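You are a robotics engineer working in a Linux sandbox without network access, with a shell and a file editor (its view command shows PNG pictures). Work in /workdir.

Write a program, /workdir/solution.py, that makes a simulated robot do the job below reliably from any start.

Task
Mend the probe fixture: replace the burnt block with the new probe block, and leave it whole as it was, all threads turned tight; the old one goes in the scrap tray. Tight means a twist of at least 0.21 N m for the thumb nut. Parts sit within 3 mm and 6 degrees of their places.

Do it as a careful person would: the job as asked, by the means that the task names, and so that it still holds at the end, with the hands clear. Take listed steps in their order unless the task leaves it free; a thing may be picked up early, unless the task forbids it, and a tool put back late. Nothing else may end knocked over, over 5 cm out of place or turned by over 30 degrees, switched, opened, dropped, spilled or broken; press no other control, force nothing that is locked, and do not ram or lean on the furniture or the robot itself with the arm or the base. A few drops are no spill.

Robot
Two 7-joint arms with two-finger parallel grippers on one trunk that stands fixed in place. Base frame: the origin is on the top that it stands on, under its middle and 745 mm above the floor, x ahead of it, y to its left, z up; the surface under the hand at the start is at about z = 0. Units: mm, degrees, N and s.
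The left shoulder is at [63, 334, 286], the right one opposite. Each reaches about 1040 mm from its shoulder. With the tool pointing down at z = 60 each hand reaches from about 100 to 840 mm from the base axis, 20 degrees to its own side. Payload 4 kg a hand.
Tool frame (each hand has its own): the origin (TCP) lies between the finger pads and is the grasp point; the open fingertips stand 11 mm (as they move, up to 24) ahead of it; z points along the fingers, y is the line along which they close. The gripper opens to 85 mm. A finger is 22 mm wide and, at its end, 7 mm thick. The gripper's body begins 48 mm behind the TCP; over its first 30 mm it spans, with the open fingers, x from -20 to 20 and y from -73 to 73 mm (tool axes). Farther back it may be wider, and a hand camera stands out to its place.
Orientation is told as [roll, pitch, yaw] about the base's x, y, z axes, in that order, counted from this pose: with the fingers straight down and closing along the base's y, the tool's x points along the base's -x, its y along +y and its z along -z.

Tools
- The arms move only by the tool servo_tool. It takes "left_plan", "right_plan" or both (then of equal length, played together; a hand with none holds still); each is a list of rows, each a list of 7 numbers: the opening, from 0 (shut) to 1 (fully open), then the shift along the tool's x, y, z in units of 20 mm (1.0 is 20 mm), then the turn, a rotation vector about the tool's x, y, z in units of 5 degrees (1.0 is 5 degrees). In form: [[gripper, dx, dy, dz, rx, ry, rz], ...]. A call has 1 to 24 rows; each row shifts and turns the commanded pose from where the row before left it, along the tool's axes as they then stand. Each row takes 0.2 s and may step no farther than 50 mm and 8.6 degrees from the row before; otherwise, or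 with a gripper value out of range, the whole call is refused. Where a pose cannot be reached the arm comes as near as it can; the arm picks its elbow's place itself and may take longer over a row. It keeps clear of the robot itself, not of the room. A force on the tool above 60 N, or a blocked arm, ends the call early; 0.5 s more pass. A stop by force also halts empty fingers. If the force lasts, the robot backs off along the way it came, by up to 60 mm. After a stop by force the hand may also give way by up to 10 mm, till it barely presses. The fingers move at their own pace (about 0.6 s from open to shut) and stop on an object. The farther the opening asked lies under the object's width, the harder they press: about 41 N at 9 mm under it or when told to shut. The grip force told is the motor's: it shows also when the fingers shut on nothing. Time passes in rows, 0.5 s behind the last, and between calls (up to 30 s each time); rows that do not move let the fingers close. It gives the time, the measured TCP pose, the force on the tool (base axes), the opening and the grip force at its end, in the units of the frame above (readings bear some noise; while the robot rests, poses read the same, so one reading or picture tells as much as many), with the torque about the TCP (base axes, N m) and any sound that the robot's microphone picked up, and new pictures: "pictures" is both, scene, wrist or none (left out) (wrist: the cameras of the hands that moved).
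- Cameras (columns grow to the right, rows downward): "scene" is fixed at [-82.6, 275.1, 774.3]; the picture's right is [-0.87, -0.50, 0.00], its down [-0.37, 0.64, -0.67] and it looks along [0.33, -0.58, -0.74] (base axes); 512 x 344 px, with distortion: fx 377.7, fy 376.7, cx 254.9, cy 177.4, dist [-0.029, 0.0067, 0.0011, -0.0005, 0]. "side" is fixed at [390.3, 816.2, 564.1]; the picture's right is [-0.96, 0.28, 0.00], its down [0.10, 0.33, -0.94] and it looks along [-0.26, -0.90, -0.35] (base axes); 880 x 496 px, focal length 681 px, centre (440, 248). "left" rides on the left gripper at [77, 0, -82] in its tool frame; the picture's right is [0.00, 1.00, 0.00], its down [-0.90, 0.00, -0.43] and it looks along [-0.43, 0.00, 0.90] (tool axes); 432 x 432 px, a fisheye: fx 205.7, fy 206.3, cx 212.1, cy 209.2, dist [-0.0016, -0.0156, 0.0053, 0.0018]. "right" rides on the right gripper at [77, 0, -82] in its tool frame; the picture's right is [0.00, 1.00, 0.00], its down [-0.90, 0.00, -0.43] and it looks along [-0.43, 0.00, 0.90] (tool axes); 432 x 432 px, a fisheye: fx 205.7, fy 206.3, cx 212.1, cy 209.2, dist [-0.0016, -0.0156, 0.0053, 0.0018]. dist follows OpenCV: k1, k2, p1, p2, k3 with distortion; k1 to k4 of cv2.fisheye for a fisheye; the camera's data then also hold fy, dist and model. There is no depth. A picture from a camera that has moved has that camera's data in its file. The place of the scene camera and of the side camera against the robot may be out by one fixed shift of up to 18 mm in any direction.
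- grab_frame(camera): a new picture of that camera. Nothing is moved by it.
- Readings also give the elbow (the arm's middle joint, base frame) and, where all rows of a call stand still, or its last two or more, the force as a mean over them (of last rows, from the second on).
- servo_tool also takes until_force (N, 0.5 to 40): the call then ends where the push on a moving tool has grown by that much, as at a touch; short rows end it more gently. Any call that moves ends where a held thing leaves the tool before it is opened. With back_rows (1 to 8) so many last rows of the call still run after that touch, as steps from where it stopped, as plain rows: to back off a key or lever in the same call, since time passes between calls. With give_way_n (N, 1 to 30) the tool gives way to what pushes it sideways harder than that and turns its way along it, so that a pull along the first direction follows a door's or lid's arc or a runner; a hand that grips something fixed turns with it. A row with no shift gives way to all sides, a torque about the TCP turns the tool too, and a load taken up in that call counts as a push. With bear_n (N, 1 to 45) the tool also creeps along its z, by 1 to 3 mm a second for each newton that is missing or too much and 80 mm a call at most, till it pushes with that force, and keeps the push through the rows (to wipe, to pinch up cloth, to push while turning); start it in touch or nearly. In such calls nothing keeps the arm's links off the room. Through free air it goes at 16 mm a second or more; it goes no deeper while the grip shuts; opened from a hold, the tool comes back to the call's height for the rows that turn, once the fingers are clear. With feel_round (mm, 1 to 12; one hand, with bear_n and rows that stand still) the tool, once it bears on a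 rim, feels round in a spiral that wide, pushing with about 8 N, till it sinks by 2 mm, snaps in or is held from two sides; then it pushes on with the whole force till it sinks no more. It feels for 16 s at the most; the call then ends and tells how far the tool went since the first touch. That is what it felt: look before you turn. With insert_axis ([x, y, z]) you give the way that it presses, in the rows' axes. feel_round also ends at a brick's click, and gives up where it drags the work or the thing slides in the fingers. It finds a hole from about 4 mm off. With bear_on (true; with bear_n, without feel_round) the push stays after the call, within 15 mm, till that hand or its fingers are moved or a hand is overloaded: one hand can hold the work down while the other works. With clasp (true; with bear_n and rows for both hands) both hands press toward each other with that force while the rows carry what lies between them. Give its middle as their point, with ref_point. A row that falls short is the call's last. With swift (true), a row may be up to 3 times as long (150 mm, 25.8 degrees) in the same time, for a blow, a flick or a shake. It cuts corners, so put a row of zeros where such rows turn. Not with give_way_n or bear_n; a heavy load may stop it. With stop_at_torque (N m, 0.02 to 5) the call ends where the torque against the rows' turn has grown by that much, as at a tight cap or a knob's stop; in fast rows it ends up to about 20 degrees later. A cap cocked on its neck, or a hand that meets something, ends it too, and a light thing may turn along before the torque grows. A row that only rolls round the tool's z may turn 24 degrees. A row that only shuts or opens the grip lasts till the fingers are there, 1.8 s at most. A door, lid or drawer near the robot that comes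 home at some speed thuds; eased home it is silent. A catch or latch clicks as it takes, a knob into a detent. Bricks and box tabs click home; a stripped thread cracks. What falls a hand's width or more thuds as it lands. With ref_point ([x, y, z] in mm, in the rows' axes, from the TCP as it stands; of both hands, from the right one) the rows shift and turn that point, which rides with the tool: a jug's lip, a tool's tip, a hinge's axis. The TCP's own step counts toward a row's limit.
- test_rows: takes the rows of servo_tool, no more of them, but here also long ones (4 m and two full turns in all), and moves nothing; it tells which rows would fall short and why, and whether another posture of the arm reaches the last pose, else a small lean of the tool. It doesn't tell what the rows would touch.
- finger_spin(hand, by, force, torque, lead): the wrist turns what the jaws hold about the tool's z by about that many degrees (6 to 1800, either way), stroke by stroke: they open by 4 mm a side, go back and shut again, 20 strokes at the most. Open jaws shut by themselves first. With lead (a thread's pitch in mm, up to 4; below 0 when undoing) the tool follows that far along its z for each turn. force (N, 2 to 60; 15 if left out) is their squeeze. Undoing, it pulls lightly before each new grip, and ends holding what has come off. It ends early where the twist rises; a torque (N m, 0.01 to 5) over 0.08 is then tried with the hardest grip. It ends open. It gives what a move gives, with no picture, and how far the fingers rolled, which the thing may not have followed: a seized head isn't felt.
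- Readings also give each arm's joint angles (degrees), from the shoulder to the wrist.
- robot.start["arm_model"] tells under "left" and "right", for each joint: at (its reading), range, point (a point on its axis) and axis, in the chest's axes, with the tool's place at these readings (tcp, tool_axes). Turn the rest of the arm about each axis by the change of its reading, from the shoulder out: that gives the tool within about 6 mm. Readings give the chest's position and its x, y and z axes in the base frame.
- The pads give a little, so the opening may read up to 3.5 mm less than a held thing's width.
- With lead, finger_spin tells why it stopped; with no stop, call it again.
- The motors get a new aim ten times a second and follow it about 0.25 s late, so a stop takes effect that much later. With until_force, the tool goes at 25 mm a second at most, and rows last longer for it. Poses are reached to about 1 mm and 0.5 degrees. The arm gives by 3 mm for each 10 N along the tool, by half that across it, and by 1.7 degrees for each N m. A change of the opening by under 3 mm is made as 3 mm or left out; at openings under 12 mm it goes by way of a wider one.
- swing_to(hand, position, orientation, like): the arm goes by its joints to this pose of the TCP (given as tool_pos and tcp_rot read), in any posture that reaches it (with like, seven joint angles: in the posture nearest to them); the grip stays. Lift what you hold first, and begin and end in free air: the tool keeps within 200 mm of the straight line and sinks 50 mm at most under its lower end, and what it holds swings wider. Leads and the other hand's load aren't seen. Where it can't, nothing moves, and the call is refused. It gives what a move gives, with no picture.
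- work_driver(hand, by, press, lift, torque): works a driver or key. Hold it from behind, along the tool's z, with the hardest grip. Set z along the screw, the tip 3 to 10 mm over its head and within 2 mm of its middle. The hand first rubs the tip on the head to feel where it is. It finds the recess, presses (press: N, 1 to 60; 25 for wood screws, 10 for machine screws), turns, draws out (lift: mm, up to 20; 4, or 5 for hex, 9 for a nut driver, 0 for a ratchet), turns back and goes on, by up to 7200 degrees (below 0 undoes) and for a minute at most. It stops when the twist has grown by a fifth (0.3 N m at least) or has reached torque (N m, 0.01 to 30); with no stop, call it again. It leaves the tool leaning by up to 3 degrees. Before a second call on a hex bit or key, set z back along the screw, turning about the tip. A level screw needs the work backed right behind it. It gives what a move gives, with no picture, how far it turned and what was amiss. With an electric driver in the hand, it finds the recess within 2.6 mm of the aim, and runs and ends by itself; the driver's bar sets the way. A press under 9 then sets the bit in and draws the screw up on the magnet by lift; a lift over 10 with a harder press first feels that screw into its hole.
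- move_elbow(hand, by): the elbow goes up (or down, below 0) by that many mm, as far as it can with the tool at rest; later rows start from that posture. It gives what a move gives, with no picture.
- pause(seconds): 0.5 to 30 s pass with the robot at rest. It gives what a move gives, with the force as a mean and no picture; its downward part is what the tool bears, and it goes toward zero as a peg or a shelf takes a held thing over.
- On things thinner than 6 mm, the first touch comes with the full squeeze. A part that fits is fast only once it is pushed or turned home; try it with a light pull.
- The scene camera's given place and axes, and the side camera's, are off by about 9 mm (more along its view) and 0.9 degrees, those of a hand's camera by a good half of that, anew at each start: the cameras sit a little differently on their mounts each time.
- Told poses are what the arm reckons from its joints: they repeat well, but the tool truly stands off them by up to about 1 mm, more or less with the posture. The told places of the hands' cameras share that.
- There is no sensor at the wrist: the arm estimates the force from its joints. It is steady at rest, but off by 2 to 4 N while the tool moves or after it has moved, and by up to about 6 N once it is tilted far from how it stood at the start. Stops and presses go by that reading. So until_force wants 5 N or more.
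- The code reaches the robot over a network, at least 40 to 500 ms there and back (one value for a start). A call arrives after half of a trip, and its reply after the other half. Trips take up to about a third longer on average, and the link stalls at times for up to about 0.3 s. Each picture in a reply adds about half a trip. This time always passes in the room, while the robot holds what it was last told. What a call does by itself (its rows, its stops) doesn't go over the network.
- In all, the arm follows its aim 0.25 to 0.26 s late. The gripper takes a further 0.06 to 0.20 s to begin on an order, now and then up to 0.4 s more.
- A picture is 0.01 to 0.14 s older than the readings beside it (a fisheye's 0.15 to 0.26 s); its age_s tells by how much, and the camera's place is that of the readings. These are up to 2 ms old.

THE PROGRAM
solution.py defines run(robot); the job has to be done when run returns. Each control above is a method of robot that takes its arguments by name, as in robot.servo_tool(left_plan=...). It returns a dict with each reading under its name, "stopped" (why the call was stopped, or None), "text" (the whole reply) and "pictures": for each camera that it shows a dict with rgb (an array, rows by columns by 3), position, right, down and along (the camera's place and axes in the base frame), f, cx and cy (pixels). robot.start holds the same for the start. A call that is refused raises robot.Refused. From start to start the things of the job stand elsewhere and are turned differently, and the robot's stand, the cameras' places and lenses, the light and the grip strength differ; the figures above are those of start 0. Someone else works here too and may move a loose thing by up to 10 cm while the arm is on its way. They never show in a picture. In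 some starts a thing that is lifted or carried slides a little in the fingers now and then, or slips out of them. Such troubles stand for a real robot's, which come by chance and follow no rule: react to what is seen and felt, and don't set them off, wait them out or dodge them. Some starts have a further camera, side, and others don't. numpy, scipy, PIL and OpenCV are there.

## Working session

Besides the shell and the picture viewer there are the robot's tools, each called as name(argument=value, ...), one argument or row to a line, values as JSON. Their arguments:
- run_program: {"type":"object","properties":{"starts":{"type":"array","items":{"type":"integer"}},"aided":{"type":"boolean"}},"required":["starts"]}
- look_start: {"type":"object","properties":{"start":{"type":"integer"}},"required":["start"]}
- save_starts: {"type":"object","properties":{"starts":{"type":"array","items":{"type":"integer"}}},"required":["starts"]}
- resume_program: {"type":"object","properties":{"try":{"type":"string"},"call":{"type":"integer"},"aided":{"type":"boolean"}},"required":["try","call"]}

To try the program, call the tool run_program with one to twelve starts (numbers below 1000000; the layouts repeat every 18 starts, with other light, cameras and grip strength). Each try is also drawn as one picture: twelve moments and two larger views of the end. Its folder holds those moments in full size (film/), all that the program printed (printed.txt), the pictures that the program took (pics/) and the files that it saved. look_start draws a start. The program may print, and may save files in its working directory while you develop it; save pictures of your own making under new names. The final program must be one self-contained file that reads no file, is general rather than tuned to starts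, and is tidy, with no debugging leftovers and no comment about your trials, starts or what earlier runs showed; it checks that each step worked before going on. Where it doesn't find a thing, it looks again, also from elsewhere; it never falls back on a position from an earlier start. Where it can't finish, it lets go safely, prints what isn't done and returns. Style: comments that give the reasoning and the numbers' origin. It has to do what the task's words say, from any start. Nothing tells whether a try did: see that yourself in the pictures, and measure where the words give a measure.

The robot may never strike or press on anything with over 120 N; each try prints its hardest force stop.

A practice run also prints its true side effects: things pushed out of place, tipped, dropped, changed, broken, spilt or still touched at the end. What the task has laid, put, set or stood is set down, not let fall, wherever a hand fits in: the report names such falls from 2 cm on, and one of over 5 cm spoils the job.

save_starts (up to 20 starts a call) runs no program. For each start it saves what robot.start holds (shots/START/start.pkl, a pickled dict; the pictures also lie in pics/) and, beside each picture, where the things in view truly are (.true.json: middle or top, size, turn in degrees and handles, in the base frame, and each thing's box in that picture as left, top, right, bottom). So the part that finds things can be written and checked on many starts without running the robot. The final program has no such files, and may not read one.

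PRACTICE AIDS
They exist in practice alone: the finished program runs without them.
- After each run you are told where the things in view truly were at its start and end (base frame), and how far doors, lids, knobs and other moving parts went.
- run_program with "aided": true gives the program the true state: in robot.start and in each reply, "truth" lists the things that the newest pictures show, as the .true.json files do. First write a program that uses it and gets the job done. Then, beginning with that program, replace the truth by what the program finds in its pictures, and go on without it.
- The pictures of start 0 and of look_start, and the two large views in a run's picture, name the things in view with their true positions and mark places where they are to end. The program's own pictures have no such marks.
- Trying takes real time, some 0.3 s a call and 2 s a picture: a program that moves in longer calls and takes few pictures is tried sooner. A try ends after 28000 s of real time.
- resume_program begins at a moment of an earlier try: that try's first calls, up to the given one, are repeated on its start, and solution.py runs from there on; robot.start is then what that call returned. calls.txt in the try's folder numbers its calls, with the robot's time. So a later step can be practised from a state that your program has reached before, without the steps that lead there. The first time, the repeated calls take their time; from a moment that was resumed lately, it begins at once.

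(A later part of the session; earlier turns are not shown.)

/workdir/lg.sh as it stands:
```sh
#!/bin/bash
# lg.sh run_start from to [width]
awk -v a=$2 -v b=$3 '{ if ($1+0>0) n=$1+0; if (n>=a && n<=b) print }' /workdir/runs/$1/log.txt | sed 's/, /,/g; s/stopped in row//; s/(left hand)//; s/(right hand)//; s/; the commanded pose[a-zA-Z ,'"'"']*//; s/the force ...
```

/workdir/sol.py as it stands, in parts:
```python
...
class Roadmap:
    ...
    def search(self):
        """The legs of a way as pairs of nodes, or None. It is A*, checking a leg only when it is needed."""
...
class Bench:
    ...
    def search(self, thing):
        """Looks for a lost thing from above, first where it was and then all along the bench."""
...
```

run_program(
  starts=[1035,1036,1037,1038,1039,1040,1041,1042,1043,1044,1045,1062],
)

```text
start 1035: the program ran to its end; ended at 664 s after 273 calls; force stops 0; side effects: none; picture: runs/041_start1035/film.png
truly, at the start (base frame, mm): probe block middle [73.0, 166.0, 15.0], turned 47.0 degrees; guide plate middle [127.0, -15.0, 45.0], turned -90.0 degrees; thumb nut middle [127.0, 47.0, 58.0], turned -90.0 degrees; thumb nut middle [127.0, -77.0, 58.0], turned -90.0 degrees; burnt block middle [127.0, -15.0, 39.0], turned -90.0 degrees; scrap tray top [212.0, -315.0, 4.0], turned -103.0 degrees; leaflet middle [346.0, 55.0, 133.0], turned -103.0 degrees; small pin carton middle [487.0, -515.0, 50.0], turned -89.0 degrees; scrap tray middle [212.0, -315.0, 20.0], turned -103.0 degrees
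truly, at the end (base frame, mm): probe block middle [127.0, -14.0, 39.0], turned 90.0 degrees; guide plate middle [127.0, -15.0, 45.0], turned -90.0 degrees; thumb nut middle [127.0, 47.0, 58.0], turned -163.0 degrees; thumb nut middle [127.0, -77.0, 58.0], turned -171.0 degrees; burnt block middle [212.0, -316.0, 19.0], turned -103.0 degrees; scrap tray top [212.0, -315.0, 4.0], turned -103.0 degrees; leaflet middle [346.0, 55.0, 133.0], turned -103.0 degrees; small probe carton middle [497.0, 405.0, 50.0], turned -86.0 degrees
[273] The fixture is mended.
sim 664.3 real 364 injected 0

start 1036: the program ran to its end; ended at 759 s after 353 calls; force stops 0; side effects: none; picture: runs/041_start1036/film.png
truly, at the start (base frame, mm): probe block middle [154.0, -67.0, 15.0], turned 30.0 degrees; guide plate middle [177.0, -265.0, 45.0], turned -90.0 degrees; thumb nut middle [177.0, -203.0, 58.0], turned -90.0 degrees; thumb nut middle [177.0, -327.0, 58.0], turned -90.0 degrees; burnt block middle [177.0, -265.0, 39.0], turned -90.0 degrees; scrap tray top [151.0, -542.0, 4.0], turned -122.0 degrees; leaflet middle [426.0, -348.0, 133.0], turned -107.0 degrees; small probe carton middle [547.0, 155.0, 50.0], turned -86.0 degrees; scrap tray middle [151.0, -542.0, 20.0], turned -122.0 degrees; small pin carton middle [537.0, -765.0, 50.0], turned -89.0 degrees
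truly, at the end (base frame, mm): probe block middle [177.0, -265.0, 39.0], turned 91.0 degrees; guide plate middle [177.0, -265.0, 45.0], turned -90.0 degrees; thumb nut middle [177.0, -203.0, 58.0], turned -179.0 degrees; thumb nut middle [177.0, -327.0, 58.0], turned -163.0 degrees; burnt block middle [151.0, -542.0, 19.0], turned 58.0 degrees; scrap tray top [151.0, -542.0, 4.0], turned -122.0 degrees; long red sleeve middle [165.0, 329.0, 20.0], turned -90.0 degrees; long red sleeve middle [165.0, 361.0, 20.0], turned -90.0 degrees; long red sleeve middle [129.0, 329.0, 20.0], turned -90.0 degrees; long red sleeve middle [129.0, 361.0, 20.0], turned -90.0 degrees; leaflet middle [386.0, 565.0, 133.0], turned -90.0 degrees; small probe carton middle [547.0, 155.0, 50.0], turned -86.0 degrees
[125] guide plate: something lies where the guide plate was to go.
[143] burnt block: stopped in row 11 (left hand): the held thing left the tool; the commanded pose is now the measur
[353] The fixture is mended.
sim 758.9 real 444 injected 0

start 1037: the program ran to its end; ended at 635 s after 257 calls; force stops 0; side effects: none; picture: runs/041_start1037/film.png
truly, at the start (base frame, mm): probe block middle [289.0, 281.0, 15.0], turned -77.0 degrees; guide plate middle [177.0, 135.0, 45.0], turned -90.0 degrees; thumb nut middle [177.0, 197.0, 58.0], turned -90.0 degrees; thumb nut middle [177.0, 73.0, 58.0], turned -90.0 degrees; burnt block middle [177.0, 135.0, 39.0], turned -90.0 degrees; scrap tray top [212.0, -124.0, 4.0], turned -54.0 degrees; leaflet middle [460.0, 163.0, 133.0], turned -85.0 degrees; scrap tray middle [212.0, -124.0, 20.0], turned -54.0 degrees; small probe carton middle [547.0, 555.0, 50.0], turned -86.0 degrees
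truly, at the end (base frame, mm): probe block middle [176.0, 135.0, 39.0], turned -90.0 degrees; guide plate middle [177.0, 136.0, 45.0], turned -90.0 degrees; thumb nut middle [177.0, 197.0, 58.0], turned -164.0 degrees; thumb nut middle [177.0, 73.0, 58.0], turned 168.0 degrees; burnt block middle [212.0, -124.0, 19.0], turned -54.0 degrees; scrap tray top [212.0, -124.0, 4.0], turned -54.0 degrees; scrap tray middle [212.0, -124.0, 20.0], turned -54.0 degrees; leaflet middle [460.0, 163.0, 133.0], turned -85.0 degrees
[257] The fixture is mended.
sim 634.7 real 364 injected 0

start 1038: the program ran to its end; ended at 748 s after 358 calls; force stops 0; side effects: none; picture: runs/041_start1038/film.png
truly, at the start (base frame, mm): probe block middle [181.0, -94.0, 15.0], turned -47.0 degrees; guide plate middle [177.0, -265.0, 45.0], turned -90.0 degrees; thumb nut middle [177.0, -203.0, 58.0], turned -90.0 degrees; thumb nut middle [177.0, -327.0, 58.0], turned -90.0 degrees; burnt block middle [177.0, -265.0, 39.0], turned -90.0 degrees; scrap tray top [154.0, -584.0, 4.0], turned -105.0 degrees; leaflet middle [468.0, -223.0, 133.0], turned -108.0 degrees; small pin carton middle [537.0, -765.0, 50.0], turned -89.0 degrees; small probe carton middle [547.0, 155.0, 50.0], turned -86.0 degrees; scrap tray middle [154.0, -584.0, 20.0], turned -105.0 degrees
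truly, at the end (base frame, mm): probe block middle [176.0, -266.0, 39.0], turned -90.0 degrees; guide plate middle [176.0, -265.0, 45.0], turned -90.0 degrees; thumb nut middle [177.0, -203.0, 58.0], turned -134.0 degrees; thumb nut middle [177.0, -327.0, 58.0], turned -92.0 degrees; burnt block middle [154.0, -584.0, 19.0], turned -105.0 degrees; scrap tray top [154.0, -584.0, 4.0], turned -105.0 degrees; long red sleeve middle [165.0, 329.0, 20.0], turned -90.0 degrees; long red sleeve middle [165.0, 361.0, 20.0], turned -90.0 degrees; long red sleeve middle [129.0, 329.0, 20.0], turned -90.0 degrees; long red sleeve middle [129.0, 361.0, 20.0], turned -90.0 degrees; leaflet middle [386.0, 565.0, 133.0], turned -90.0 degrees; small probe carton middle [547.0, 155.0, 50.0], turned -86.0 degrees
[219] The thumb nut is not where it was last seen.
[300] The thumb nut is not where it was last seen.
[358] The fixture is mended.
sim 748.0 real 440 injected 0

start 1039: the program ran to its end; ended at 911 s after 466 calls; force stops 0; side effects: none; picture: runs/041_start1039/film.png
truly, at the start (base frame, mm): probe block middle [107.0, 60.0, 15.0], turned -96.0 degrees; guide plate middle [177.0, -265.0, 45.0], turned -90.0 degrees; thumb nut middle [177.0, -203.0, 58.0], turned -90.0 degrees; thumb nut middle [177.0, -327.0, 58.0], turned -90.0 degrees; burnt block middle [177.0, -265.0, 39.0], turned -90.0 degrees; scrap tray top [105.0, -561.0, 4.0], turned -105.0 degrees; small pin carton middle [537.0, -765.0, 50.0], turned -89.0 degrees; leaflet middle [464.0, -204.0, 133.0], turned -92.0 degrees; small probe carton middle [547.0, 155.0, 50.0], turned -86.0 degrees; scrap tray middle [105.0, -561.0, 20.0], turned -105.0 degrees
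truly, at the end (base frame, mm): probe block middle [177.0, -266.0, 39.0], turned -90.0 degrees; guide plate middle [177.0, -266.0, 45.0], turned -90.0 degrees; thumb nut middle [177.0, -203.0, 58.0], turned -136.0 degrees; thumb nut middle [177.0, -327.0, 58.0], turned -164.0 degrees; burnt block middle [104.0, -562.0, 19.0], turned 75.0 degrees; scrap tray top [105.0, -561.0, 4.0], turned -105.0 degrees; long red sleeve middle [165.0, 361.0, 20.0], turned -90.0 degrees; long red sleeve middle [129.0, 361.0, 20.0], turned -90.0 degrees; leaflet middle [386.0, 565.0, 133.0], turned -90.0 degrees; small probe carton middle [547.0, 155.0, 50.0], turned -86.0 degrees
[162] The burnt block is not where it was last seen.
[466] The fixture is mended.
sim 910.7 real 514 injected 0

start 1040: the program ran to its end; ended at 630 s after 257 calls; force stops 0; side effects: none; picture: runs/041_start1040/film.png
truly, at the start (base frame, mm): probe block middle [53.0, 207.0, 15.0], turned 138.0 degrees; guide plate middle [177.0, 135.0, 45.0], turned -90.0 degrees; thumb nut middle [177.0, 197.0, 58.0], turned -90.0 degrees; thumb nut middle [177.0, 73.0, 58.0], turned -90.0 degrees; burnt block middle [177.0, 135.0, 39.0], turned -90.0 degrees; scrap tray top [149.0, -130.0, 4.0], turned -87.0 degrees; leaflet middle [466.0, 73.0, 133.0], turned -81.0 degrees; small probe carton middle [547.0, 555.0, 50.0], turned -86.0 degrees; long red sleeve middle [165.0, 729.0, 20.0], turned -90.0 degrees; long red sleeve middle [165.0, 761.0, 20.0], turned -90.0 degrees; leaflet middle [385.0, 965.0, 133.0], turned -90.0 degrees; scrap tray middle [149.0, -130.0, 20.0], turned -87.0 degrees; long red sleeve middle [129.0, 729.0, 20.0], turned -90.0 degrees; long red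 sleeve middle [129.0, 761.0, 20.0], turned -90.0 degrees
truly, at the end (base frame, mm): probe block middle [177.0, 134.0, 39.0], turned -91.0 degrees; guide plate middle [176.0, 135.0, 45.0], turned -90.0 degrees; thumb nut middle [177.0, 197.0, 58.0], turned 170.0 degrees; thumb nut middle [177.0, 73.0, 58.0], turned -130.0 degrees; burnt block middle [149.0, -130.0, 19.0], turned -86.0 degrees; scrap tray top [149.0, -130.0, 4.0], turned -87.0 degrees; leaflet middle [466.0, 73.0, 133.0], turned -81.0 degrees; scrap tray middle [149.0, -130.0, 20.0], turned -87.0 degrees
[257] The fixture is mended.
sim 630.2 real 368 injected 0

start 1041: the program ran to its end; ended at 608 s after 261 calls; force stops 0; side effects: none; picture: runs/041_start1041/film.png
truly, at the start (base frame, mm): probe block middle [225.0, 391.0, 15.0], turned -62.0 degrees; guide plate middle [177.0, 135.0, 45.0], turned -90.0 degrees; thumb nut middle [177.0, 197.0, 58.0], turned -90.0 degrees; thumb nut middle [177.0, 73.0, 58.0], turned -90.0 degrees; burnt block middle [177.0, 135.0, 39.0], turned -90.0 degrees; scrap tray top [182.0, -114.0, 4.0], turned -68.0 degrees; small probe carton middle [547.0, 555.0, 50.0], turned -86.0 degrees; leaflet middle [470.0, 173.0, 133.0], turned -84.0 degrees; scrap tray middle [182.0, -114.0, 20.0], turned -68.0 degrees
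truly, at the end (base frame, mm): probe block middle [177.0, 135.0, 39.0], turned -90.0 degrees; guide plate middle [176.0, 134.0, 45.0], turned -90.0 degrees; thumb nut middle [177.0, 197.0, 58.0], turned -171.0 degrees; thumb nut middle [177.0, 73.0, 58.0], turned -160.0 degrees; burnt block middle [182.0, -112.0, 19.0], turned -68.0 degrees; scrap tray top [182.0, -114.0, 4.0], turned -68.0 degrees; scrap tray middle [182.0, -114.0, 20.0], turned -68.0 degrees; leaflet middle [470.0, 173.0, 133.0], turned -84.0 degrees
[261] The fixture is mended.
sim 608.0 real 356 injected 0

start 1042: the program ran to its end; ended at 814 s after 341 calls; force stops 0; side effects: none; picture: runs/041_start1042/film.png
truly, at the start (base frame, mm): probe block middle [122.0, -80.0, 15.0], turned 56.0 degrees; guide plate middle [177.0, -265.0, 45.0], turned -90.0 degrees; thumb nut middle [177.0, -203.0, 58.0], turned -90.0 degrees; thumb nut middle [177.0, -327.0, 58.0], turned -90.0 degrees; burnt block middle [177.0, -265.0, 39.0], turned -90.0 degrees; scrap tray top [83.0, -564.0, 4.0], turned -85.0 degrees; small pin carton middle [537.0, -765.0, 50.0], turned -89.0 degrees; leaflet middle [360.0, -364.0, 133.0], turned -85.0 degrees; small probe carton middle [547.0, 155.0, 50.0], turned -86.0 degrees
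truly, at the end (base frame, mm): probe block middle [177.0, -265.0, 39.0], turned 90.0 degrees; guide plate middle [177.0, -265.0, 45.0], turned -90.0 degrees; thumb nut middle [177.0, -203.0, 58.0], turned -169.0 degrees; thumb nut middle [177.0, -327.0, 58.0], turned 174.0 degrees; burnt block middle [83.0, -565.0, 19.0], turned -85.0 degrees; scrap tray top [83.0, -564.0, 4.0], turned -85.0 degrees; long red sleeve middle [165.0, 329.0, 20.0], turned -90.0 degrees; long red sleeve middle [165.0, 361.0, 20.0], turned -90.0 degrees; long red sleeve middle [129.0, 329.0, 20.0], turned -90.0 degrees; long red sleeve middle [129.0, 361.0, 20.0], turned -90.0 degrees; leaflet middle [385.0, 565.0, 133.0], turned -90.0 degrees; small probe carton middle [547.0, 155.0, 50.0], turned -86.0 degrees
[197] probe block: the probe block does not go all the way down and is gripped anew.
[341] The fixture is mended.
sim 814.4 real 451 injected 0

start 1043: the program ran to its end; ended at 1058 s after 472 calls; force stops 0; side effects: none; picture: runs/041_start1043/film.png
truly, at the start (base frame, mm): probe block middle [309.0, -54.0, 15.0], turned -150.0 degrees; guide plate middle [177.0, -265.0, 45.0], turned -90.0 degrees; thumb nut middle [177.0, -203.0, 58.0], turned -90.0 degrees; thumb nut middle [177.0, -327.0, 58.0], turned -90.0 degrees; burnt block middle [177.0, -265.0, 39.0], turned -90.0 degrees; scrap tray top [82.0, -552.0, 4.0], turned -87.0 degrees; leaflet middle [418.0, -399.0, 133.0], turned -82.0 degrees; small pin carton middle [537.0, -765.0, 50.0], turned -89.0 degrees; small probe carton middle [547.0, 155.0, 50.0], turned -86.0 degrees; scrap tray middle [82.0, -552.0, 20.0], turned -87.0 degrees
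truly, at the end (base frame, mm): probe block middle [176.0, -265.0, 39.0], turned 90.0 degrees; guide plate middle [176.0, -266.0, 45.0], turned -90.0 degrees; thumb nut middle [177.0, -203.0, 58.0], turned 79.0 degrees; thumb nut middle [177.0, -327.0, 58.0], turned 169.0 degrees; burnt block middle [82.0, -553.0, 19.0], turned 93.0 degrees; scrap tray top [82.0, -552.0, 4.0], turned -87.0 degrees; leaflet middle [385.0, 565.0, 133.0], turned -90.0 degrees; small probe carton middle [547.0, 155.0, 50.0], turned -86.0 degrees
[108] thumb nut: stopped in row 6 (left hand): the held thing left the tool; the commanded pose is now the measured 
[131] guide plate: stopped in row 7 (left hand): the held thing left the tool; the commanded pose is now the measure
[234] probe block: the probe block does not go all the way down and is gripped anew.
[288] thumb nut: stopped in row 5 (left hand): the held thing left the tool; the commanded pose is now the measured 
[472] The fixture is mended.
sim 1057.8 real 553 injected 0

start 1044: the program ran to its end; ended at 812 s after 375 calls; force stops 0; side effects: none; picture: runs/041_start1044/film.png
truly, at the start (base frame, mm): probe block middle [124.0, -62.0, 15.0], turned -50.0 degrees; guide plate middle [177.0, -265.0, 45.0], turned -90.0 degrees; thumb nut middle [177.0, -203.0, 58.0], turned -90.0 degrees; thumb nut middle [177.0, -327.0, 58.0], turned -90.0 degrees; burnt block middle [177.0, -265.0, 39.0], turned -90.0 degrees; scrap tray top [133.0, -581.0, 4.0], turned -98.0 degrees; leaflet middle [453.0, -293.0, 133.0], turned -104.0 degrees; small probe carton middle [547.0, 155.0, 50.0], turned -86.0 degrees; small pin carton middle [537.0, -765.0, 50.0], turned -89.0 degrees; scrap tray middle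 [133.0, -581.0, 20.0], turned -98.0 degrees
truly, at the end (base frame, mm): probe block middle [177.0, -266.0, 39.0], turned -90.0 degrees; guide plate middle [177.0, -266.0, 45.0], turned -90.0 degrees; thumb nut middle [177.0, -203.0, 58.0], turned -154.0 degrees; thumb nut middle [177.0, -327.0, 58.0], turned -166.0 degrees; burnt block middle [132.0, -581.0, 19.0], turned -98.0 degrees; scrap tray top [133.0, -581.0, 4.0], turned -98.0 degrees; long red sleeve middle [165.0, 329.0, 20.0], turned -90.0 degrees; long red sleeve middle [165.0, 361.0, 20.0], turned -90.0 degrees; long red sleeve middle [129.0, 329.0, 20.0], turned -90.0 degrees; long red sleeve middle [129.0, 361.0, 20.0], turned -90.0 degrees; leaflet middle [385.0, 565.0, 133.0], turned -90.0 degrees; small probe carton middle [547.0, 155.0, 50.0], turned -86.0 degrees
[122] guide plate: stopped in row 1 (left hand): the held thing left the tool; the commanded pose is now the measure
[251] thumb nut: stopped in row 3 (left hand): the held thing left the tool; the commanded pose is now the measured 
[375] The fixture is mended.
sim 811.7 real 452 injected 0

start 1045: the program ran to its end; ended at 769 s after 356 calls; force stops 0; side effects: none; picture: runs/041_start1045/film.png
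truly, at the start (base frame, mm): probe block middle [152.0, 46.0, 15.0], turned 51.0 degrees; guide plate middle [177.0, -265.0, 45.0], turned -90.0 degrees; thumb nut middle [177.0, -203.0, 58.0], turned -90.0 degrees; thumb nut middle [177.0, -327.0, 58.0], turned -90.0 degrees; burnt block middle [177.0, -265.0, 39.0], turned -90.0 degrees; scrap tray top [130.0, -573.0, 4.0], turned -62.0 degrees; leaflet middle [372.0, -309.0, 133.0], turned -81.0 degrees; small pin carton middle [537.0, -765.0, 50.0], turned -89.0 degrees; small probe carton middle [547.0, 155.0, 50.0], turned -86.0 degrees; scrap tray middle [130.0, -573.0, 20.0], turned -62.0 degrees
truly, at the end (base frame, mm): probe block middle [177.0, -266.0, 39.0], turned 90.0 degrees; guide plate middle [177.0, -266.0, 45.0], turned -90.0 degrees; thumb nut middle [177.0, -203.0, 58.0], turned -163.0 degrees; thumb nut middle [177.0, -327.0, 58.0], turned -164.0 degrees; burnt block middle [129.0, -574.0, 19.0], turned 118.0 degrees; scrap tray top [130.0, -573.0, 4.0], turned -62.0 degrees; long red sleeve middle [165.0, 329.0, 20.0], turned -90.0 degrees; long red sleeve middle [165.0, 361.0, 20.0], turned -90.0 degrees; long red sleeve middle [129.0, 329.0, 20.0], turned -90.0 degrees; long red sleeve middle [129.0, 361.0, 20.0], turned -90.0 degrees; leaflet middle [385.0, 565.0, 133.0], turned -90.0 degrees; small probe carton middle [547.0, 155.0, 50.0], turned -86.0 degrees
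[356] The fixture is mended.
sim 769.1 real 450 injected 0

start 1062: the program ran to its end; ended at 764 s after 330 calls; force stops 0; side effects: none; picture: runs/041_start1062/film.png
truly, at the start (base frame, mm): probe block middle [124.0, -62.0, 15.0], turned -50.0 degrees; guide plate middle [177.0, -265.0, 45.0], turned -90.0 degrees; thumb nut middle [177.0, -203.0, 58.0], turned -90.0 degrees; thumb nut middle [177.0, -327.0, 58.0], turned -90.0 degrees; burnt block middle [177.0, -265.0, 39.0], turned -90.0 degrees; scrap tray top [133.0, -581.0, 4.0], turned -98.0 degrees; leaflet middle [453.0, -293.0, 133.0], turned -104.0 degrees; small probe carton middle [547.0, 155.0, 50.0], turned -86.0 degrees; small pin carton middle [537.0, -765.0, 50.0], turned -89.0 degrees; scrap tray middle [133.0, -581.0, 20.0], turned -98.0 degrees
truly, at the end (base frame, mm): probe block middle [177.0, -266.0, 39.0], turned -90.0 degrees; guide plate middle [178.0, -265.0, 45.0], turned -90.0 degrees; thumb nut middle [177.0, -203.0, 58.0], turned -131.0 degrees; thumb nut middle [177.0, -327.0, 58.0], turned -164.0 degrees; burnt block middle [133.0, -582.0, 19.0], turned -98.0 degrees; scrap tray top [133.0, -581.0, 4.0], turned -98.0 degrees; leaflet middle [385.0, 565.0, 133.0], turned -90.0 degrees; small probe carton middle [547.0, 155.0, 50.0], turned -86.0 degrees
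[330] The fixture is mended.
sim 764.2 real 431 injected 0
```

```bash
cd /workdir; grep -H "^#. turned\|^#. tight" runs/041_*/log.txt | sed 's/runs.041_start//; s/.log.txt:#.//' | awk '{k=$1; $1=""; a[k]=a[k] " |" $0} END{for(k in a) print k,a[k]}' | sed -E 's/([0-9]\.[0-9]{2})[0-9]+/\1/g' | sort | cut -c1-220; ./lg.sh 041_start1042 188 198 170; echo; ./lg.sh 041_start1043 226 235 170
```

```text
1035  | tight 0.66 False 3 | turned 2202.16 True | tight 0.68 False 3 | turned 2199.67 True
1036  | tight 0.49 False 4 | turned 2223.67 True | tight 0.54 False 4 | turned 2214.45 True
1037  | tight 0.83 False 3 | turned 2199.47 True | tight 0.58 False 3 | turned 2206.00 True
1038  | tight 0.42 False 10 | turned 2254.69 True | tight 0.61 False 3 | turned 2200.14 True
1039  | tight 0.01 False 16 | turned 1565.21 False | tight 0.04 False 16 | turned 1626.42 False | tight 0.0 False 16 | turned 2113.33 False | tight 0.37 True 16 | turned 2210.14 True | tight 0.15 False 16 | turned 592.45
1040  | tight 0.71 False 3 | turned 2228.82 True | tight 0.75 False 3 | turned 2320.31 True
1041  | tight 0.45 False 4 | turned 2294.52 True | tight 0.56 False 10 | turned 2191.62 True
1042  | tight 0.6 False 4 | turned 2246.40 True | tight 0.49 False 3 | turned 2233.13 True
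1043  | tight 0.51 False 3 | turned 2254.10 True | tight 0.54 False 3 | turned 2285.64 True
1044  | tight 0.43 False 12 | turned 2266.39 True | tight 0.53 False 3 | turned 2222.95 True
1045  | tight 0.53 False 3 | turned 2349.5 True | tight 0.48 True 15 | turned 2194.85 True
1062  | tight 0.41 True 16 | turned 2250.57 True | tight 0.43 False 3 | turned 2204.42 True
188 460.0 pick/lift/follow l 3  [123.5,-77.0,46.4] [0.0,10.0,56.3] F [-0.1,-0.8,-2.9] Tz -0.05 w 40.0  
190 464.4 put_home/follow l 16  [177.8,-262.8,103.4] [0.0,10.2,90.2] F [-1.3,0.1,-3.7] Tz -0.05 w 40.0  
191 464.4 put_home/measure_grip/look l 0  None None F None Tz 0 w None  
#. grip probe block [ 0.2 -0.4 -0.3] [-0.1 -0.2 -0.1] 0.95 1
#. fixture 1.0 [0.6 0.2]
192 466.0 put_home/lower_onto/follow l 2  [178.2,-261.8,104.4] [0.0,10.2,89.7] F [-1.6,0.4,-3.7] Tz 0.0 w 40.0  
193 468.8 put_home/lower_onto/feel_to l 15 {'until_force': 9.0} [177.8,-261.8,75.6] [0.0,10.2,89.8] F [-1.4,-0.9,-3.3] Tz 0.08 w 40.0 STOP  10 : force
#. short 24.8
194 470.4 put_home/press l 4 {'bear_n': 8} [177.8,-262.7,74.0] [0.0,9.7,89.8] F [-1.6,1.3,7.1] Tz 0.1 w 40.0  
195 471.3 put_home/press/feel_to l 1 {'until_force': 5} [177.8,-262.7,73.7] [0.0,9.6,89.8] F [-1.8,2.2,10.8] Tz 0.11 w 40.0  
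#. felt 22.9
196 476.6 put_home/press l 4 {'bear_n': 8,'feel_round': 4} [177.3,-259.7,57.2] [-1.0,17.2,89.8] F [-1.0,0.5,-1.7] Tz 0.09 w 40.0 STOP  4 : it sank and bears again,or is h
197 477.8 put_home/press/feel_to l 1 {'until_force': 5} [177.3,-259.7,57.1] [-1.0,17.2,89.8] F [-0.7,0.2,-1.2] Tz 0.08 w 40.0 STOP  1 : force
#. felt 6.8
## Trouble with the probe block: the probe block does not go all the way down and is gripped anew.
198 479.4 back_off/rise/follow l 3  [177.0,-259.4,110.5] [-1.0,17.2,89.8] F [0.0,0.0,-2.1] Tz 0.14 w 40.0  

226 536.5 put_home/follow l 24  [176.7,-261.1,104.0] [0.1,9.8,90.2] F [0.3,-0.4,-1.3] Tz -0.06 w 40.2  
227 537.6 put_home/follow l 1  [177.2,-260.8,104.1] [0.1,9.9,90.2] F [0.4,-0.5,-1.2] Tz -0.07 w 40.2  
228 537.6 put_home/measure_grip/look l 0  None None F None Tz 0 w None  
#. grip probe block [-0.2 -0.1 -0.9] [ 0.1 -0.4  0.2] 0.95 1
#. fixture 1.0 [0.2 0.1]
229 539.4 put_home/lower_onto/follow l 2  [177.2,-260.8,104.5] [0.1,9.9,89.8] F [-0.1,0.3,-1.8] Tz -0.03 w 40.2  
230 543.3 put_home/lower_onto/feel_to l 15 {'until_force': 9.0} [177.5,-261.6,56.8] [0.2,9.8,89.7] F [2.2,-0.4,-0.6] Tz -0.11 w 40.2 STOP  15 : force
#. short 5.0
231 544.9 put_home/press l 4 {'bear_n': 8} [177.5,-261.6,56.6] [0.0,10.0,89.6] F [1.7,3.7,5.8] Tz -0.09 w 40.2  
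232 546.0 put_home/press/feel_to l 1 {'until_force': 5} [177.4,-261.5,56.2] [0.0,10.0,89.6] F [1.6,5.1,9.0] Tz -0.12 w 40.2  
#. felt 4.4
233 563.1 put_home/press l 4 {'bear_n': 8,'feel_round': 4} [176.6,-260.7,55.6] [-0.3,8.3,90.0] F [1.5,-14.4,4.6] Tz 0.0 w 40.2  
234 564.4 put_home/press/feel_to l 1 {'until_force': 5} [176.6,-260.7,55.6] [-0.4,8.4,90.0] F [2.1,0.5,3.2] Tz -0.04 w 40.2 STOP  1 : force
#. felt 3.7
## Trouble with the probe block: the probe block does not go all the way down and is gripped anew.
235 566.0 back_off/rise/follow l 3  [176.4,-260.7,105.9] [-0.3,8.3,90.0] F [1.9,0.4,-2.0] Tz -0.03 w 40.2  
```

```bash
cd /workdir; ./lg.sh 041_start1036 119 127 170; echo; awk '/^[0-9]+ [0-9.]+ /{t=$2; n=$1} /^##/{print n,t,$0}' runs/041_start1039/log.txt | cut -c1-110; ./lg.sh 041_start1039 160 300 | awk '{print $3}' | uniq -c | awk '{printf "%s*%s ", $2,$1}' | cut -c1-1800
```

```text
119 301.2 pick/feel_to l 7 {'until_force': 9.0} [177.4,-263.2,65.4] [-0.2,9.9,90.0] F [-0.7,1.1,0.1] Tz 0.11 w 69.9  
120 302.6 pick/clasp/grip l 2  [177.2,-263.2,65.5] [-0.2,9.9,90.0] F [0.1,0.8,-0.2] Tz 0.1 w 48.1  
121 304.7 pick/lift/feel_to l 7 {'until_force': 15} [177.7,-263.2,93.2] [-0.2,9.9,90.0] F [1.4,1.5,-3.4] Tz -0.1 w 48.1  
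122 305.7 pick/lift/follow l 2  [177.6,-263.4,102.8] [-0.2,9.9,90.0] F [0.1,1.3,-2.3] Tz -0.13 w 48.1  
124 310.8 set_aside/follow l 16  [303.8,-5.6,44.9] [0.2,9.8,120.2] F [-1.4,1.4,-1.1] Tz -0.07 w 48.1  
125 310.8 set_aside/measure_grip/look l 0  None None F None Tz 0 w None  
#. grip guide plate [-0.5 -0.1  0.4] [-0.   0.2 -0.1] 1.0 1
#. depth -0.8
#. review probe block [155. -68.   0.] [244. -64.   0.]
## Trouble with the guide plate: something lies where the guide plate was to go.
126 312.2 back_off/rise/follow l 2  [303.0,-6.6,68.9] [0.2,9.9,120.1] F [0.3,1.3,-2.4] Tz -0.11 w 48.1  

77 186.2 ## The thumb nut is on the mat.
110 298.1 ## The thumb nut is on the mat.
127 323.4 ## The guide plate is on the mat.
162 384.8 ## The burnt block is not where it was last seen.
181 419.3 ## The burnt block is in the tray.
223 489.7 ## The probe block is on the fixture.
244 521.1 ## The guide plate is on the fixture.
369 728.2 ## The thumb nut has come tight; the twist read up to 0.37 N m.
371 729.4 ## The thumb nut is on the fixture.
461 904.2 ## The thumb nut has come tight; the twist read up to 0.68 N m.
463 905.4 ## The thumb nut is on the fixture.
466 910.7 ## The fixture is mended.
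pick/approach/follow*1 pick/look/look*1 burnt*1 1.1*1 burnt*1 pick/approach/follow*1 pick/look/look*1 0.7*1 burnt*1 pick/follow*1 pick/feel_to*1 pick/clasp/look/look*1 0.6*1 1.0*1 pick/clasp/grip*1 pick/lift/follow*1 put_home/follow*3 put_home/measure_grip/look*1 burnt*1 scrap*1 put_home/lower_onto/follow*1 put_home/lower_onto/feel_to*1 0.4*1 put_home/let_go/grip*1 put_home/rise/follow*1 put_home/look/look*1 burnt*2 pick/approach/follow*2 pick/look/look*1 0.1*1 probe*1 pick/follow*1 pick/feel_to*1 pick/clasp/look/look*1 -0.5*1 1.0*1 pick/clasp/grip*1 pick/lift/follow*1 set_aside/follow*1 set_aside/measure_grip/look*1 probe*1 set_aside/lower_onto/follow*1 set_aside/lower_onto/feel_to*1 set_aside/let_go/grip*1 set_aside/rise/follow*1 set_aside/look/look*1 0.1*1 probe*1 pick/approach/use/retire/follow*1 pick/approach/use/park*1 pick/approach/follow*1 pick/look/look*1 -0.2*1 probe*1 pick/follow*1 pick/feel_to*1 pick/clasp/look/look*1 -0.3*1 1.0*1 pick/clasp/grip*1 pick/lift/follow*1 put_home/follow*1 put_home/measure_grip/look*1 probe*1 0.17*1 put_home/lower_onto/follow*1 put_home/lower_onto/feel_to*1 21.7*1 put_home/press*1 put_home/press/feel_to*1 10.3*1 put_home/press*1 put_home/press/feel_to*1 -0.6*1 put_home/let_go/grip*1 put_home/rise/follow*1 put_home/look/look*1 probe*2 pick/approach/follow*1 pick/look/look*1 -0.1*1 guide*1 pick/follow*1 pick/feel_to*1 pick/clasp/look/look*1 -0.1*1 1.0*1 pick/clasp/grip*1 pick/lift/follow*1 put_home/follow*1 put_home/measure_grip/look*1 guide*1 1.0*1 put_home/lower_onto/follow*1 put_home/lower_onto/feel_to*1 10.0*1 put_home/press*1 put_home/press/feel_to*1 6.4*1 put_home/press*1 put_home/press/feel_to*1 0.4*1 put_home/let_go/grip*1 put_home/rise/follow*1 put_home/look/look*1 guide*2 pick/approach/follow*1 pick/look/look*1 thumb*1 0.
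```

```bash
cd /workdir; ./lg.sh 041_start1039 250 372 150 | awk '/tighten/ {printf "%s/%s ", $(NF-2),$NF; next} {print}' | sed 's/put_home.screw_on.//; s/.stop_at_torque.: 0.35//' | cut -c1-260 | head -75; ./lg.sh 041_start1039 208 222 160
```

```text
250 528.3 pick/feel_to l 8 {'until_force': 9.0} [288.2,-216.0,28.1] [0.1,0.0,120.0] F [0.4,-0.5,2.4] Tz 0.01 w 52.0  
251 528.3 pick/clasp/look/look l 0  None None F None Tz 0 w None  
#. between 1.0 [0.5 0.3]
252 530.1 pick/clasp/grip l 2  [288.1,-216.2,28.6] [0.1,0.1,120.0] F [0.1,-1.0,3.0] Tz 0.0 w 29.2  
253 531.4 pick/lift/follow l 3  [287.8,-216.4,48.3] [0.1,0.0,120.0] F [0.3,-1.0,-0.4] Tz -0.14 w 29.2  
255 536.2 put_home/follow l 19  [177.8,-328.4,106.4] [-0.1,-0.1,149.7] F [0.5,-0.4,-0.7] Tz -0.13 w 29.2  
256 536.2 put_home/measure_grip/look l 0  None None F None Tz 0 w None  
#. grip thumb nut [ 0.   0.1 -0.1] [0. 0. 0.] 1.0 1
#. fixture 0.85 [2.2 0.5]
257 537.7 put_home/lower_onto/follow l 2  [177.0,-326.4,106.5] [-0.1,-0.1,150.1] F [1.2,1.1,-1.1] Tz -0.22 w 29.2  
258 539.8 put_home/lower_onto/feel_to l 7 {'until_force': 9.0} [177.0,-326.7,85.8] [0.1,0.0,150.1] F [-0.9,0.7,6.1] Tz -0.17 w 29.2  
#. short -0.5
259 541.7 put_home/let_go/grip l 2  [177.0,-326.7,85.7] [0.1,0.1,150.1] F [-1.0,-0.4,0.8] Tz -0.16 w 52.4  
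260 542.8 follow l 2  [176.5,-326.1,85.9] [0.1,0.1,150.1] F [-0.7,-0.1,0.3] Tz -0.17 w 52.4  
261 stroke_range/obstacle TEST left : row 2 (row 2: the arm would meet the robot's body; short by 0.0 mm and 4.0 degrees; no clear p
264 545.0 l 3  [176.5,-326.3,85.7] [0.1,0.1,-139.8] F [-2.1,0.8,0.3] Tz -0.16 w 52.4  
265 547.0 grip l 2  [177.2,-326.4,85.7] [0.1,0.1,-139.9] F [-1.3,1.1,-0.9] Tz -0.13 w 29.9  
266 551.1 stroke l 10 {} [176.2,-326.3,84.3] [0.1,0.0,-139.8] F [1.1,1.5,2.6] Tz 0.16 w 41.1  
267 555.2 stroke l 10 {} [176.0,-326.3,83.5] [0.1,0.0,-140.0] F [-1.7,0.1,-1.0] Tz -0.27 w 41.1  
268 560.5 stroke l 10 {} [176.7,-326.3,82.0] [0.1,-0.1,-140.0] F [0.2,-0.3,0.5] Tz -0.01 w 40.8  
269 564.4 stroke l 10 {} [176.0,-326.3,80.7] [0.0,-0.2,-139.7] F [1.8,0.4,1.0] Tz -0.19 w 41.1  
270 569.0 stroke l 10 {} [176.4,-326.4,81.1] [0.2,0.1,-139.7] F [0.0,1.4,-1.0] Tz -0.03 w 41.1  
271 573.4 stroke l 10 {} [176.3,-326.8,80.5] [0.2,0.0,-139.5] F [0.3,0.1,-0.7] Tz -0.12 w 41.1  
272 577.2 stroke l 10 {} [176.5,-326.3,80.3] [0.1,0.0,-139.6] F [-1.1,0.0,-0.1] Tz -0.29 w 41.1  
273 582.3 stroke l 10 {} [176.4,-327.0,79.3] [0.2,-0.2,-140.0] F [-0.8,0.7,1.2] Tz -0.23 w 41.1  
274 587.3 stroke l 10 {} [176.5,-326.9,79.1] [0.1,-0.1,-139.7] F [-0.2,1.2,-0.9] Tz -0.28 w 41.1  
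275 591.9 stroke l 10 {} [176.6,-326.2,79.1] [0.1,-0.1,-140.0] F [-2.1,2.5,-0.8] Tz -0.2 w 41.1  
276 595.9 stroke l 10 {} [176.2,-326.5,78.8] [0.2,0.2,-139.7] F [-1.0,1.1,-0.2] Tz -0.16 w 41.1  
277 601.0 stroke l 10 {} [176.1,-326.5,77.8] [0.1,-0.1,-139.9] F [0.8,1.1,-0.1] Tz -0.11 w 41.7  
278 605.2 stroke l 10 {} [176.7,-326.4,77.7] [0.2,-0.2,-139.9] F [0.1,1.1,-1.9] Tz -0.21 w 41.7  
279 609.5 stroke l 10 {} [175.8,-326.9,77.7] [0.2,0.2,-139.9] F [-0.4,0.1,-0.8] Tz -0.06 w 41.7  
280 613.5 stroke l 10 {} [176.2,-326.4,78.2] [0.1,-0.2,-140.0] F [-0.8,0.2,0.7] Tz -0.12 w 40.8  
281 617.8 stroke l 10 {} [176.0,-326.9,77.8] [0.1,0.0,-139.8] F [0.1,1.6,-1.2] Tz -0.15 w 40.8  
282 621.8 stroke l 10 {} [176.1,-326.1,78.0] [0.0,-0.1,-140.0] F [0.3,1.7,-1.7] Tz -0.38 w 40.8  
283 624.0 stroke l 10 {} [176.9,-326.7,77.5] [0.0,0.5,-175.1] F [-0.7,-1.1,-0.5] Tz -0.27 w 29.6 STOP  4 : the
284 625.3 grip l 2  [176.9,-326.7,77.5] [0.0,0.5,-175.1] F [-0.4,1.1,0.0] Tz -0.32 w 40.8  
285 626.4 l 2  [176.7,-326.5,77.3] [0.2,0.5,-145.0] F [0.2,-0.5,-0.8] Tz -0.22 w 40.8  
-0.17/29.6 -0.08/29.6 -0.22/29.6 -0.09/29.6 -0.17/29.6 -0.09/29.6 -0.1/29.6 -0.15/29.6 -0.1/29.6 -0.15/29.6 -0.12/29.6 0.01/29.6 -0.15/29.6 -0.18/29.6 -0.18/29.6 -0.21/29.6 #. tight 0.01 False 16
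#. turned 1565.2114141424804 False
302 642.4 grip l 2  [176.7,-326.8,77.9] [0.1,0.4,170.1] F [-0.7,-0.2,-0.9] Tz -0.25 w 40.8  
303 644.6 follow l 8  [176.7,-326.5,78.0] [0.2,0.0,-140.1] F [1.1,-0.2,-0.1] Tz -0.42 w 40.8  
304 646.4 stroke l 10 {} [176.9,-326.8,77.9] [0.1,0.1,-156.1] F [-0.2,-0.5,-0.4] Tz -0.21 w 29.9 STOP  3 : the
305 647.7 grip l 2  [176.9,-326.8,77.8] [0.1,0.1,-156.1] F [-0.5,-0.5,-0.4] Tz -0.22 w 41.1  
306 648.5 l 1  [176.9,-326.8,77.8] [0.1,0.1,-156.1] F [-0.6,-0.5,-0.4] Tz -0.22 w 41.1  
-0.23/29.9 -0.2/29.9 -0.19/29.9 -0.18/29.9 -0.26/29.9 -0.24/29.9 -0.09/29.9 -0.09/29.9 -0.24/29.9 -0.15/29.9 -0.16/29.9 -0.02/29.9 0.04/29.9 -0.09/29.9 -0.02/29.9 -0.25/29.9 #. tight 0.04 False 16
#. turned 1626.4230028179745 False
323 664.5 grip l 2  [176.9,-326.8,77.6] [0.2,0.3,158.6] F [-0.6,0.0,-0.4] Tz -0.22 w 40.8  
324 667.0 follow l 9  [176.4,-326.4,78.0] [0.2,0.1,-139.9] F [0.7,2.2,-0.1] Tz -0.09 w 40.8  
325 670.8 stroke l 10 {} [176.4,-326.4,78.5] [0.2,-0.2,-140.0] F [0.2,0.2,1.8] Tz -0.23 w 41.1  
326 674.9 stroke l 10 {} [176.9,-326.0,77.8] [0.1,-0.1,-139.6] F [0.8,-0.1,-0.1] Tz -0.02 w 41.1  
327 678.7 stroke l 10 {} [176.4,-326.2,78.2] [0.2,-0.1,-139.8] F [0.4,0.5,1.1] Tz -0.03 w 40.8  
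328 682.5 stroke l 10 {} [176.9,-326.3,78.6] [0.2,-0.1,-140.0] F [0.5,0.7,-1.2] Tz -0.36 w 41.7  
329 686.0 stroke l 10 {} [177.2,-327.4,77.8] [-0.1,0.3,138.2] F [0.0,-0.4,0.7] Tz -0.08 w 29.2 STOP  5 : the t
330 687.3 grip l 2  [177.2,-327.4,77.7] [-0.1,0.2,138.2] F [-0.4,-0.3,0.0] Tz -0.08 w 41.7  
331 688.8 l 3  [177.0,-327.7,77.8] [0.3,0.4,-161.7] F [-0.5,1.1,0.0] Tz -0.35 w 41.7  
-0.25/29.2 -0.37/29.2 -0.14/29.2 -0.09/29.2 -0.14/29.2 -0.16/29.2 -0.13/29.2 -0.1/29.2 -0.12/29.2 -0.14/29.2 -0.04/29.2 -0.13/29.2 -0.19/29.2 -0.16/29.2 -0.04/29.2 -0.13/29.2 #. tight 0.0 False 16
#. turned 2113.33389336354 False
348 704.8 grip l 2  [176.9,-326.9,77.2] [0.1,0.3,153.1] F [-0.1,1.2,0.1] Tz -0.15 w 41.1  
349 707.4 follow l 10  [176.9,-326.1,77.5] [0.0,0.2,-140.1] F [0.0,0.3,-0.8] Tz -0.28 w 41.1  
350 709.8 stroke l 10 {} [177.2,-326.9,77.5] [0.1,0.3,168.3] F [-0.4,-0.7,0.0] Tz -0.11 w 28.7 STOP  4 : the t
351 711.1 grip l 2  [177.2,-326.9,77.6] [0.1,0.3,168.3] F [-0.4,-1.1,0.3] Tz -0.02 w 41.7  
352 712.2 l 2  [177.4,-327.4,78.2] [0.1,0.1,-161.6] F [-0.9,0.5,-0.8] Tz -0.12 w 41.7  
-0.19/28.7 -0.05/28.7 0.09/28.7 0.09/28.7 0.19/29.2 0.33/29.2 0.36/29.2 0.31/29.2 0.37/29.6 0.33/29.6 0.33/29.9 0.24/29.9 0.21/29.9 0.08/29.6 0.02/29.6 -0.05/29.2 #. tight 0.37 True 16
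#. turned 2210.145831102935 True
369 728.2 grip l 2  [177.2,-327.1,77.0] [0.0,0.1,153.5] F [0.5,-1.1,-0.2] Tz -0.14 w 41.1  
## The thumb nut has come tight; the twist read up to 0.37 N m.
370 729.4 put_home/rise/follow l 2  [177.3,-327.1,102.8] [0.0,0.1,153.5] F [-0.1,-1.0,0.7] Tz -0.28 w 41.1  
371 729.4 put_home/look/look l 0  None None F None Tz 0 w None  
#. check thumb nut [ 1.4  3.  -5.4] [6.4 0.7] 0.96
## The thumb nut is on the fixture.
208 463.1 pick/feel_to l 9 {'until_force': 9.0} [210.4,-21.3,26.5] [0.0,10.2,59.7] F [-0.5,0.5,1.7] Tz -0.01 w 62.4  
209 463.1 pick/clasp/look/look l 0  None None F None Tz 0 w None  
#. depth -0.3
#. between 1.0 [0.3 0.2]
210 464.9 pick/clasp/grip l 2  [210.7,-21.3,26.8] [0.0,10.1,59.8] F [-0.5,0.5,-1.6] Tz -0.19 w 40.0  
211 466.2 pick/lift/follow l 3  [210.3,-21.7,46.1] [-0.1,10.2,59.7] F [-1.4,1.2,-1.4] Tz -0.16 w 40.0  
213 471.3 put_home/follow l 20  [177.6,-261.1,104.8] [-0.1,10.2,90.1] F [-0.3,-1.1,-1.2] Tz -0.24 w 40.0  
214 471.3 put_home/measure_grip/look l 0  None None F None Tz 0 w None  
#. grip probe block [ 0.1 -0.9  0.1] [-0.1 -0.4 -0.2] 0.97 1
#. fixture 0.17 [0.9 0.3]
215 472.7 put_home/lower_onto/follow l 2  [176.3,-260.7,104.0] [-0.1,10.2,90.0] F [-0.7,-1.4,-1.5] Tz -0.15 w 40.0  
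216 475.6 put_home/lower_onto/feel_to l 15 {'until_force': 9.0} [176.0,-261.4,72.4] [0.0,10.0,90.0] F [1.8,0.7,-2.3] Tz -0.2 w 40.0 STOP  11 : force
#. short 21.7
217 477.1 put_home/press l 4 {'bear_n': 8} [176.3,-261.5,64.0] [0.3,10.2,90.1] F [0.6,4.6,-0.9] Tz -0.06 w 40.0  
218 478.0 put_home/press/feel_to l 1 {'until_force': 5} [176.1,-261.6,61.0] [0.3,10.1,90.1] F [-0.8,3.2,2.2] Tz -0.08 w 40.0  
#. felt 10.3
219 485.6 put_home/press l 4 {'bear_n': 8,'feel_round': 4} [176.4,-261.3,50.0] [0.0,12.6,90.2] F [-0.3,0.7,0.5] Tz -0.05 w 40.0 STOP  4 : it sank and bears agai
220 486.8 put_home/press/feel_to l 1 {'until_force': 5} [176.5,-261.3,50.0] [0.0,12.6,90.2] F [-0.7,1.9,3.1] Tz 0.08 w 40.0 STOP  1 : force
#. felt -0.6
221 488.5 put_home/let_go/grip l 2  [176.5,-261.2,49.9] [0.0,12.7,90.2] F [-1.1,0.4,0.8] Tz -0.04 w 62.4  
222 489.7 put_home/rise/follow l 2  [176.2,-261.3,75.2] [0.0,12.8,90.3] F [1.6,0.8,0.3] Tz -0.1 w 62.4  
```

```bash
cd /workdir; cat > /tmp/tq.py <<'E'
import re,glob,sys,numpy as np
S=[]
for f in sorted(sum((glob.glob(f'runs/{p}_*/log.txt') for p in sys.argv[1:]),[])):
    idle=[]; seq=[]
    for l in open(f):
        m=re.search(r'Tz (\S+) w (\S+)',l)
        if 'screw_on/follow' in l and not seq and 'stroke' not in prev and 'screw_on/grip' not in prev: idle=[]
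        if 'screw_on/stroke ' in l and 'STOP' not in l: idle.append(float(m[1]))
        if 'screw_on/tighten ' in l: seq.append((float(m[1]),float(m[2])))
        if l.startswith('#. turned'):
            S.append((f.split('/')[1],float(l.split()[2]),l.split()[3],np.median(idle or [0]),np.std(idle or [0]),np.array(seq))); seq=[]
        if l[0].isdigit(): prev=l
b=np.array([s[3] for s in S]); print(len(S),'bias',np.percentile(b,[0,5,50,95,100]).round(2),'sd',np.percentile([s[4] for s in S],[5,50,95,100]).round(2))
free=np.concatenate([s[5][:,0]-s[3] for s in S if s[2]=='False' and len(s[5])]); print('free',len(free),free.mean().round(2),free.std().round(2),free.min().round(2),free.max().round(2))
for s in S:
    if s[2]=='True' and len(s[5]): print(s[0][-4:],round(s[1]),'%+.2f'%s[3],' '.join('%d'%round(100*(t-s[3])) for t in s[5][:,0]), 'w+%.1f'%(s[5][:,1]-np.minimum.accumulate(s[5][:,1])).max())
E
python /tmp/tq.py 040 041 | cut -c1-120; python /tmp/tq.py 031 032 | head -2
```

```text
54 bias [-0.23 -0.16  0.02  0.16  0.19] sd [0.05 0.07 0.12 0.13]
free 90 0.09 0.14 -0.21 0.55
1015 2240 +0.04 40 38 w+0.0
1015 2215 +0.08 28 22 26 32 36 39 w+0.7
1024 2232 -0.07 24 44 40 43 46 51 29 w+0.7
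1024 2229 -0.07 43 43 46 45 40 26 32 28 16 2 24 52 48 w+0.7
1025 2322 -0.07 54 56 w+0.0
1025 2345 -0.10 56 50 w+0.7
1026 2254 +0.03 48 28 w+0.0
1026 2227 +0.03 37 48 52 w+0.0
1027 2237 +0.12 32 23 w+0.0
1027 2251 +0.16 62 64 w+0.0
1028 2229 +0.10 34 40 w+0.0
1028 2237 +0.09 50 60 w+0.0
1029 2262 +0.09 38 49 w+0.0
1029 2205 +0.09 48 51 w+0.5
1030 2202 +0.15 34 40 w+0.0
1030 2192 +0.07 52 32 w+0.4
1031 2229 -0.12 43 33 22 21 27 26 18 6 2 41 42 57 41 w+0.9
1031 2203 -0.15 20 16 -4 22 24 22 34 40 44 46 44 32 30 -2 34 w+1.2
1032 2222 +0.09 32 22 56 21 w+0.4
1032 2200 +0.11 18 11 18 36 43 w+0.0
1033 2229 +0.04 42 40 w+0.0
1033 2190 +0.04 45 53 w+0.0
1034 2204 -0.04 62 42 w+0.4
1034 2222 -0.02 49 30 w+0.4
1035 2202 +0.11 46 55 w+0.3
1035 2200 +0.11 57 40 w+0.0
1036 2224 +0.01 6 46 48 w+0.0
1036 2214 +0.01 39 52 44 w+0.7
1037 2199 +0.16 53 67 w+0.0
1037 2206 +0.08 50 42 w+0.0
1038 2255 +0.02 38 33 20 9 12 16 28 40 40 w+0.5
1038 2200 +0.04 50 56 w+0.2
1039 2210 -0.16 11 25 25 35 49 52 47 53 49 49 40 37 24 18 11 w+1.2
1039 2363 -0.17 26 33 32 33 27 31 24 31 45 85 78 w+0.9
1040 2229 +0.17 53 51 w+0.3
1040 2320 +0.19 44 56 w+0.0
1041 2295 +0.05 36 40 26 w+0.4
1041 2192 +0.13 -4 -2 -3 19 19 16 23 38 43 w+0.4
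1042 2246 -0.01 28 60 50 w+0.0
1042 2233 +0.01 42 48 w+0.5
1043 2254 +0.00 49 51 w+0.0
1043 2286 +0.02 52 37 w+0.0
1044 2266 +0.00 12 33 34 23 22 8 7 25 40 43 33 w+0.7
1044 2223 +0.01 52 36 w+0.0
1045 2350 +0.02 51 46 w+0.0
1045 2195 +0.03 38 27 35 25 35 31 18 -2 23 4 16 27 45 42 w+0.8
1062 2251 -0.01 39 37 9 30 42 34 19 21 1 5 4 14 37 34 24 w+0.9
1062 2204 -0.03 46 37 w+0.2
65 bias [-0.33 -0.16  0.    0.12  0.18] sd [0.   0.07 0.12 0.13]
free 255 0.11 0.14 -0.22 0.51
```

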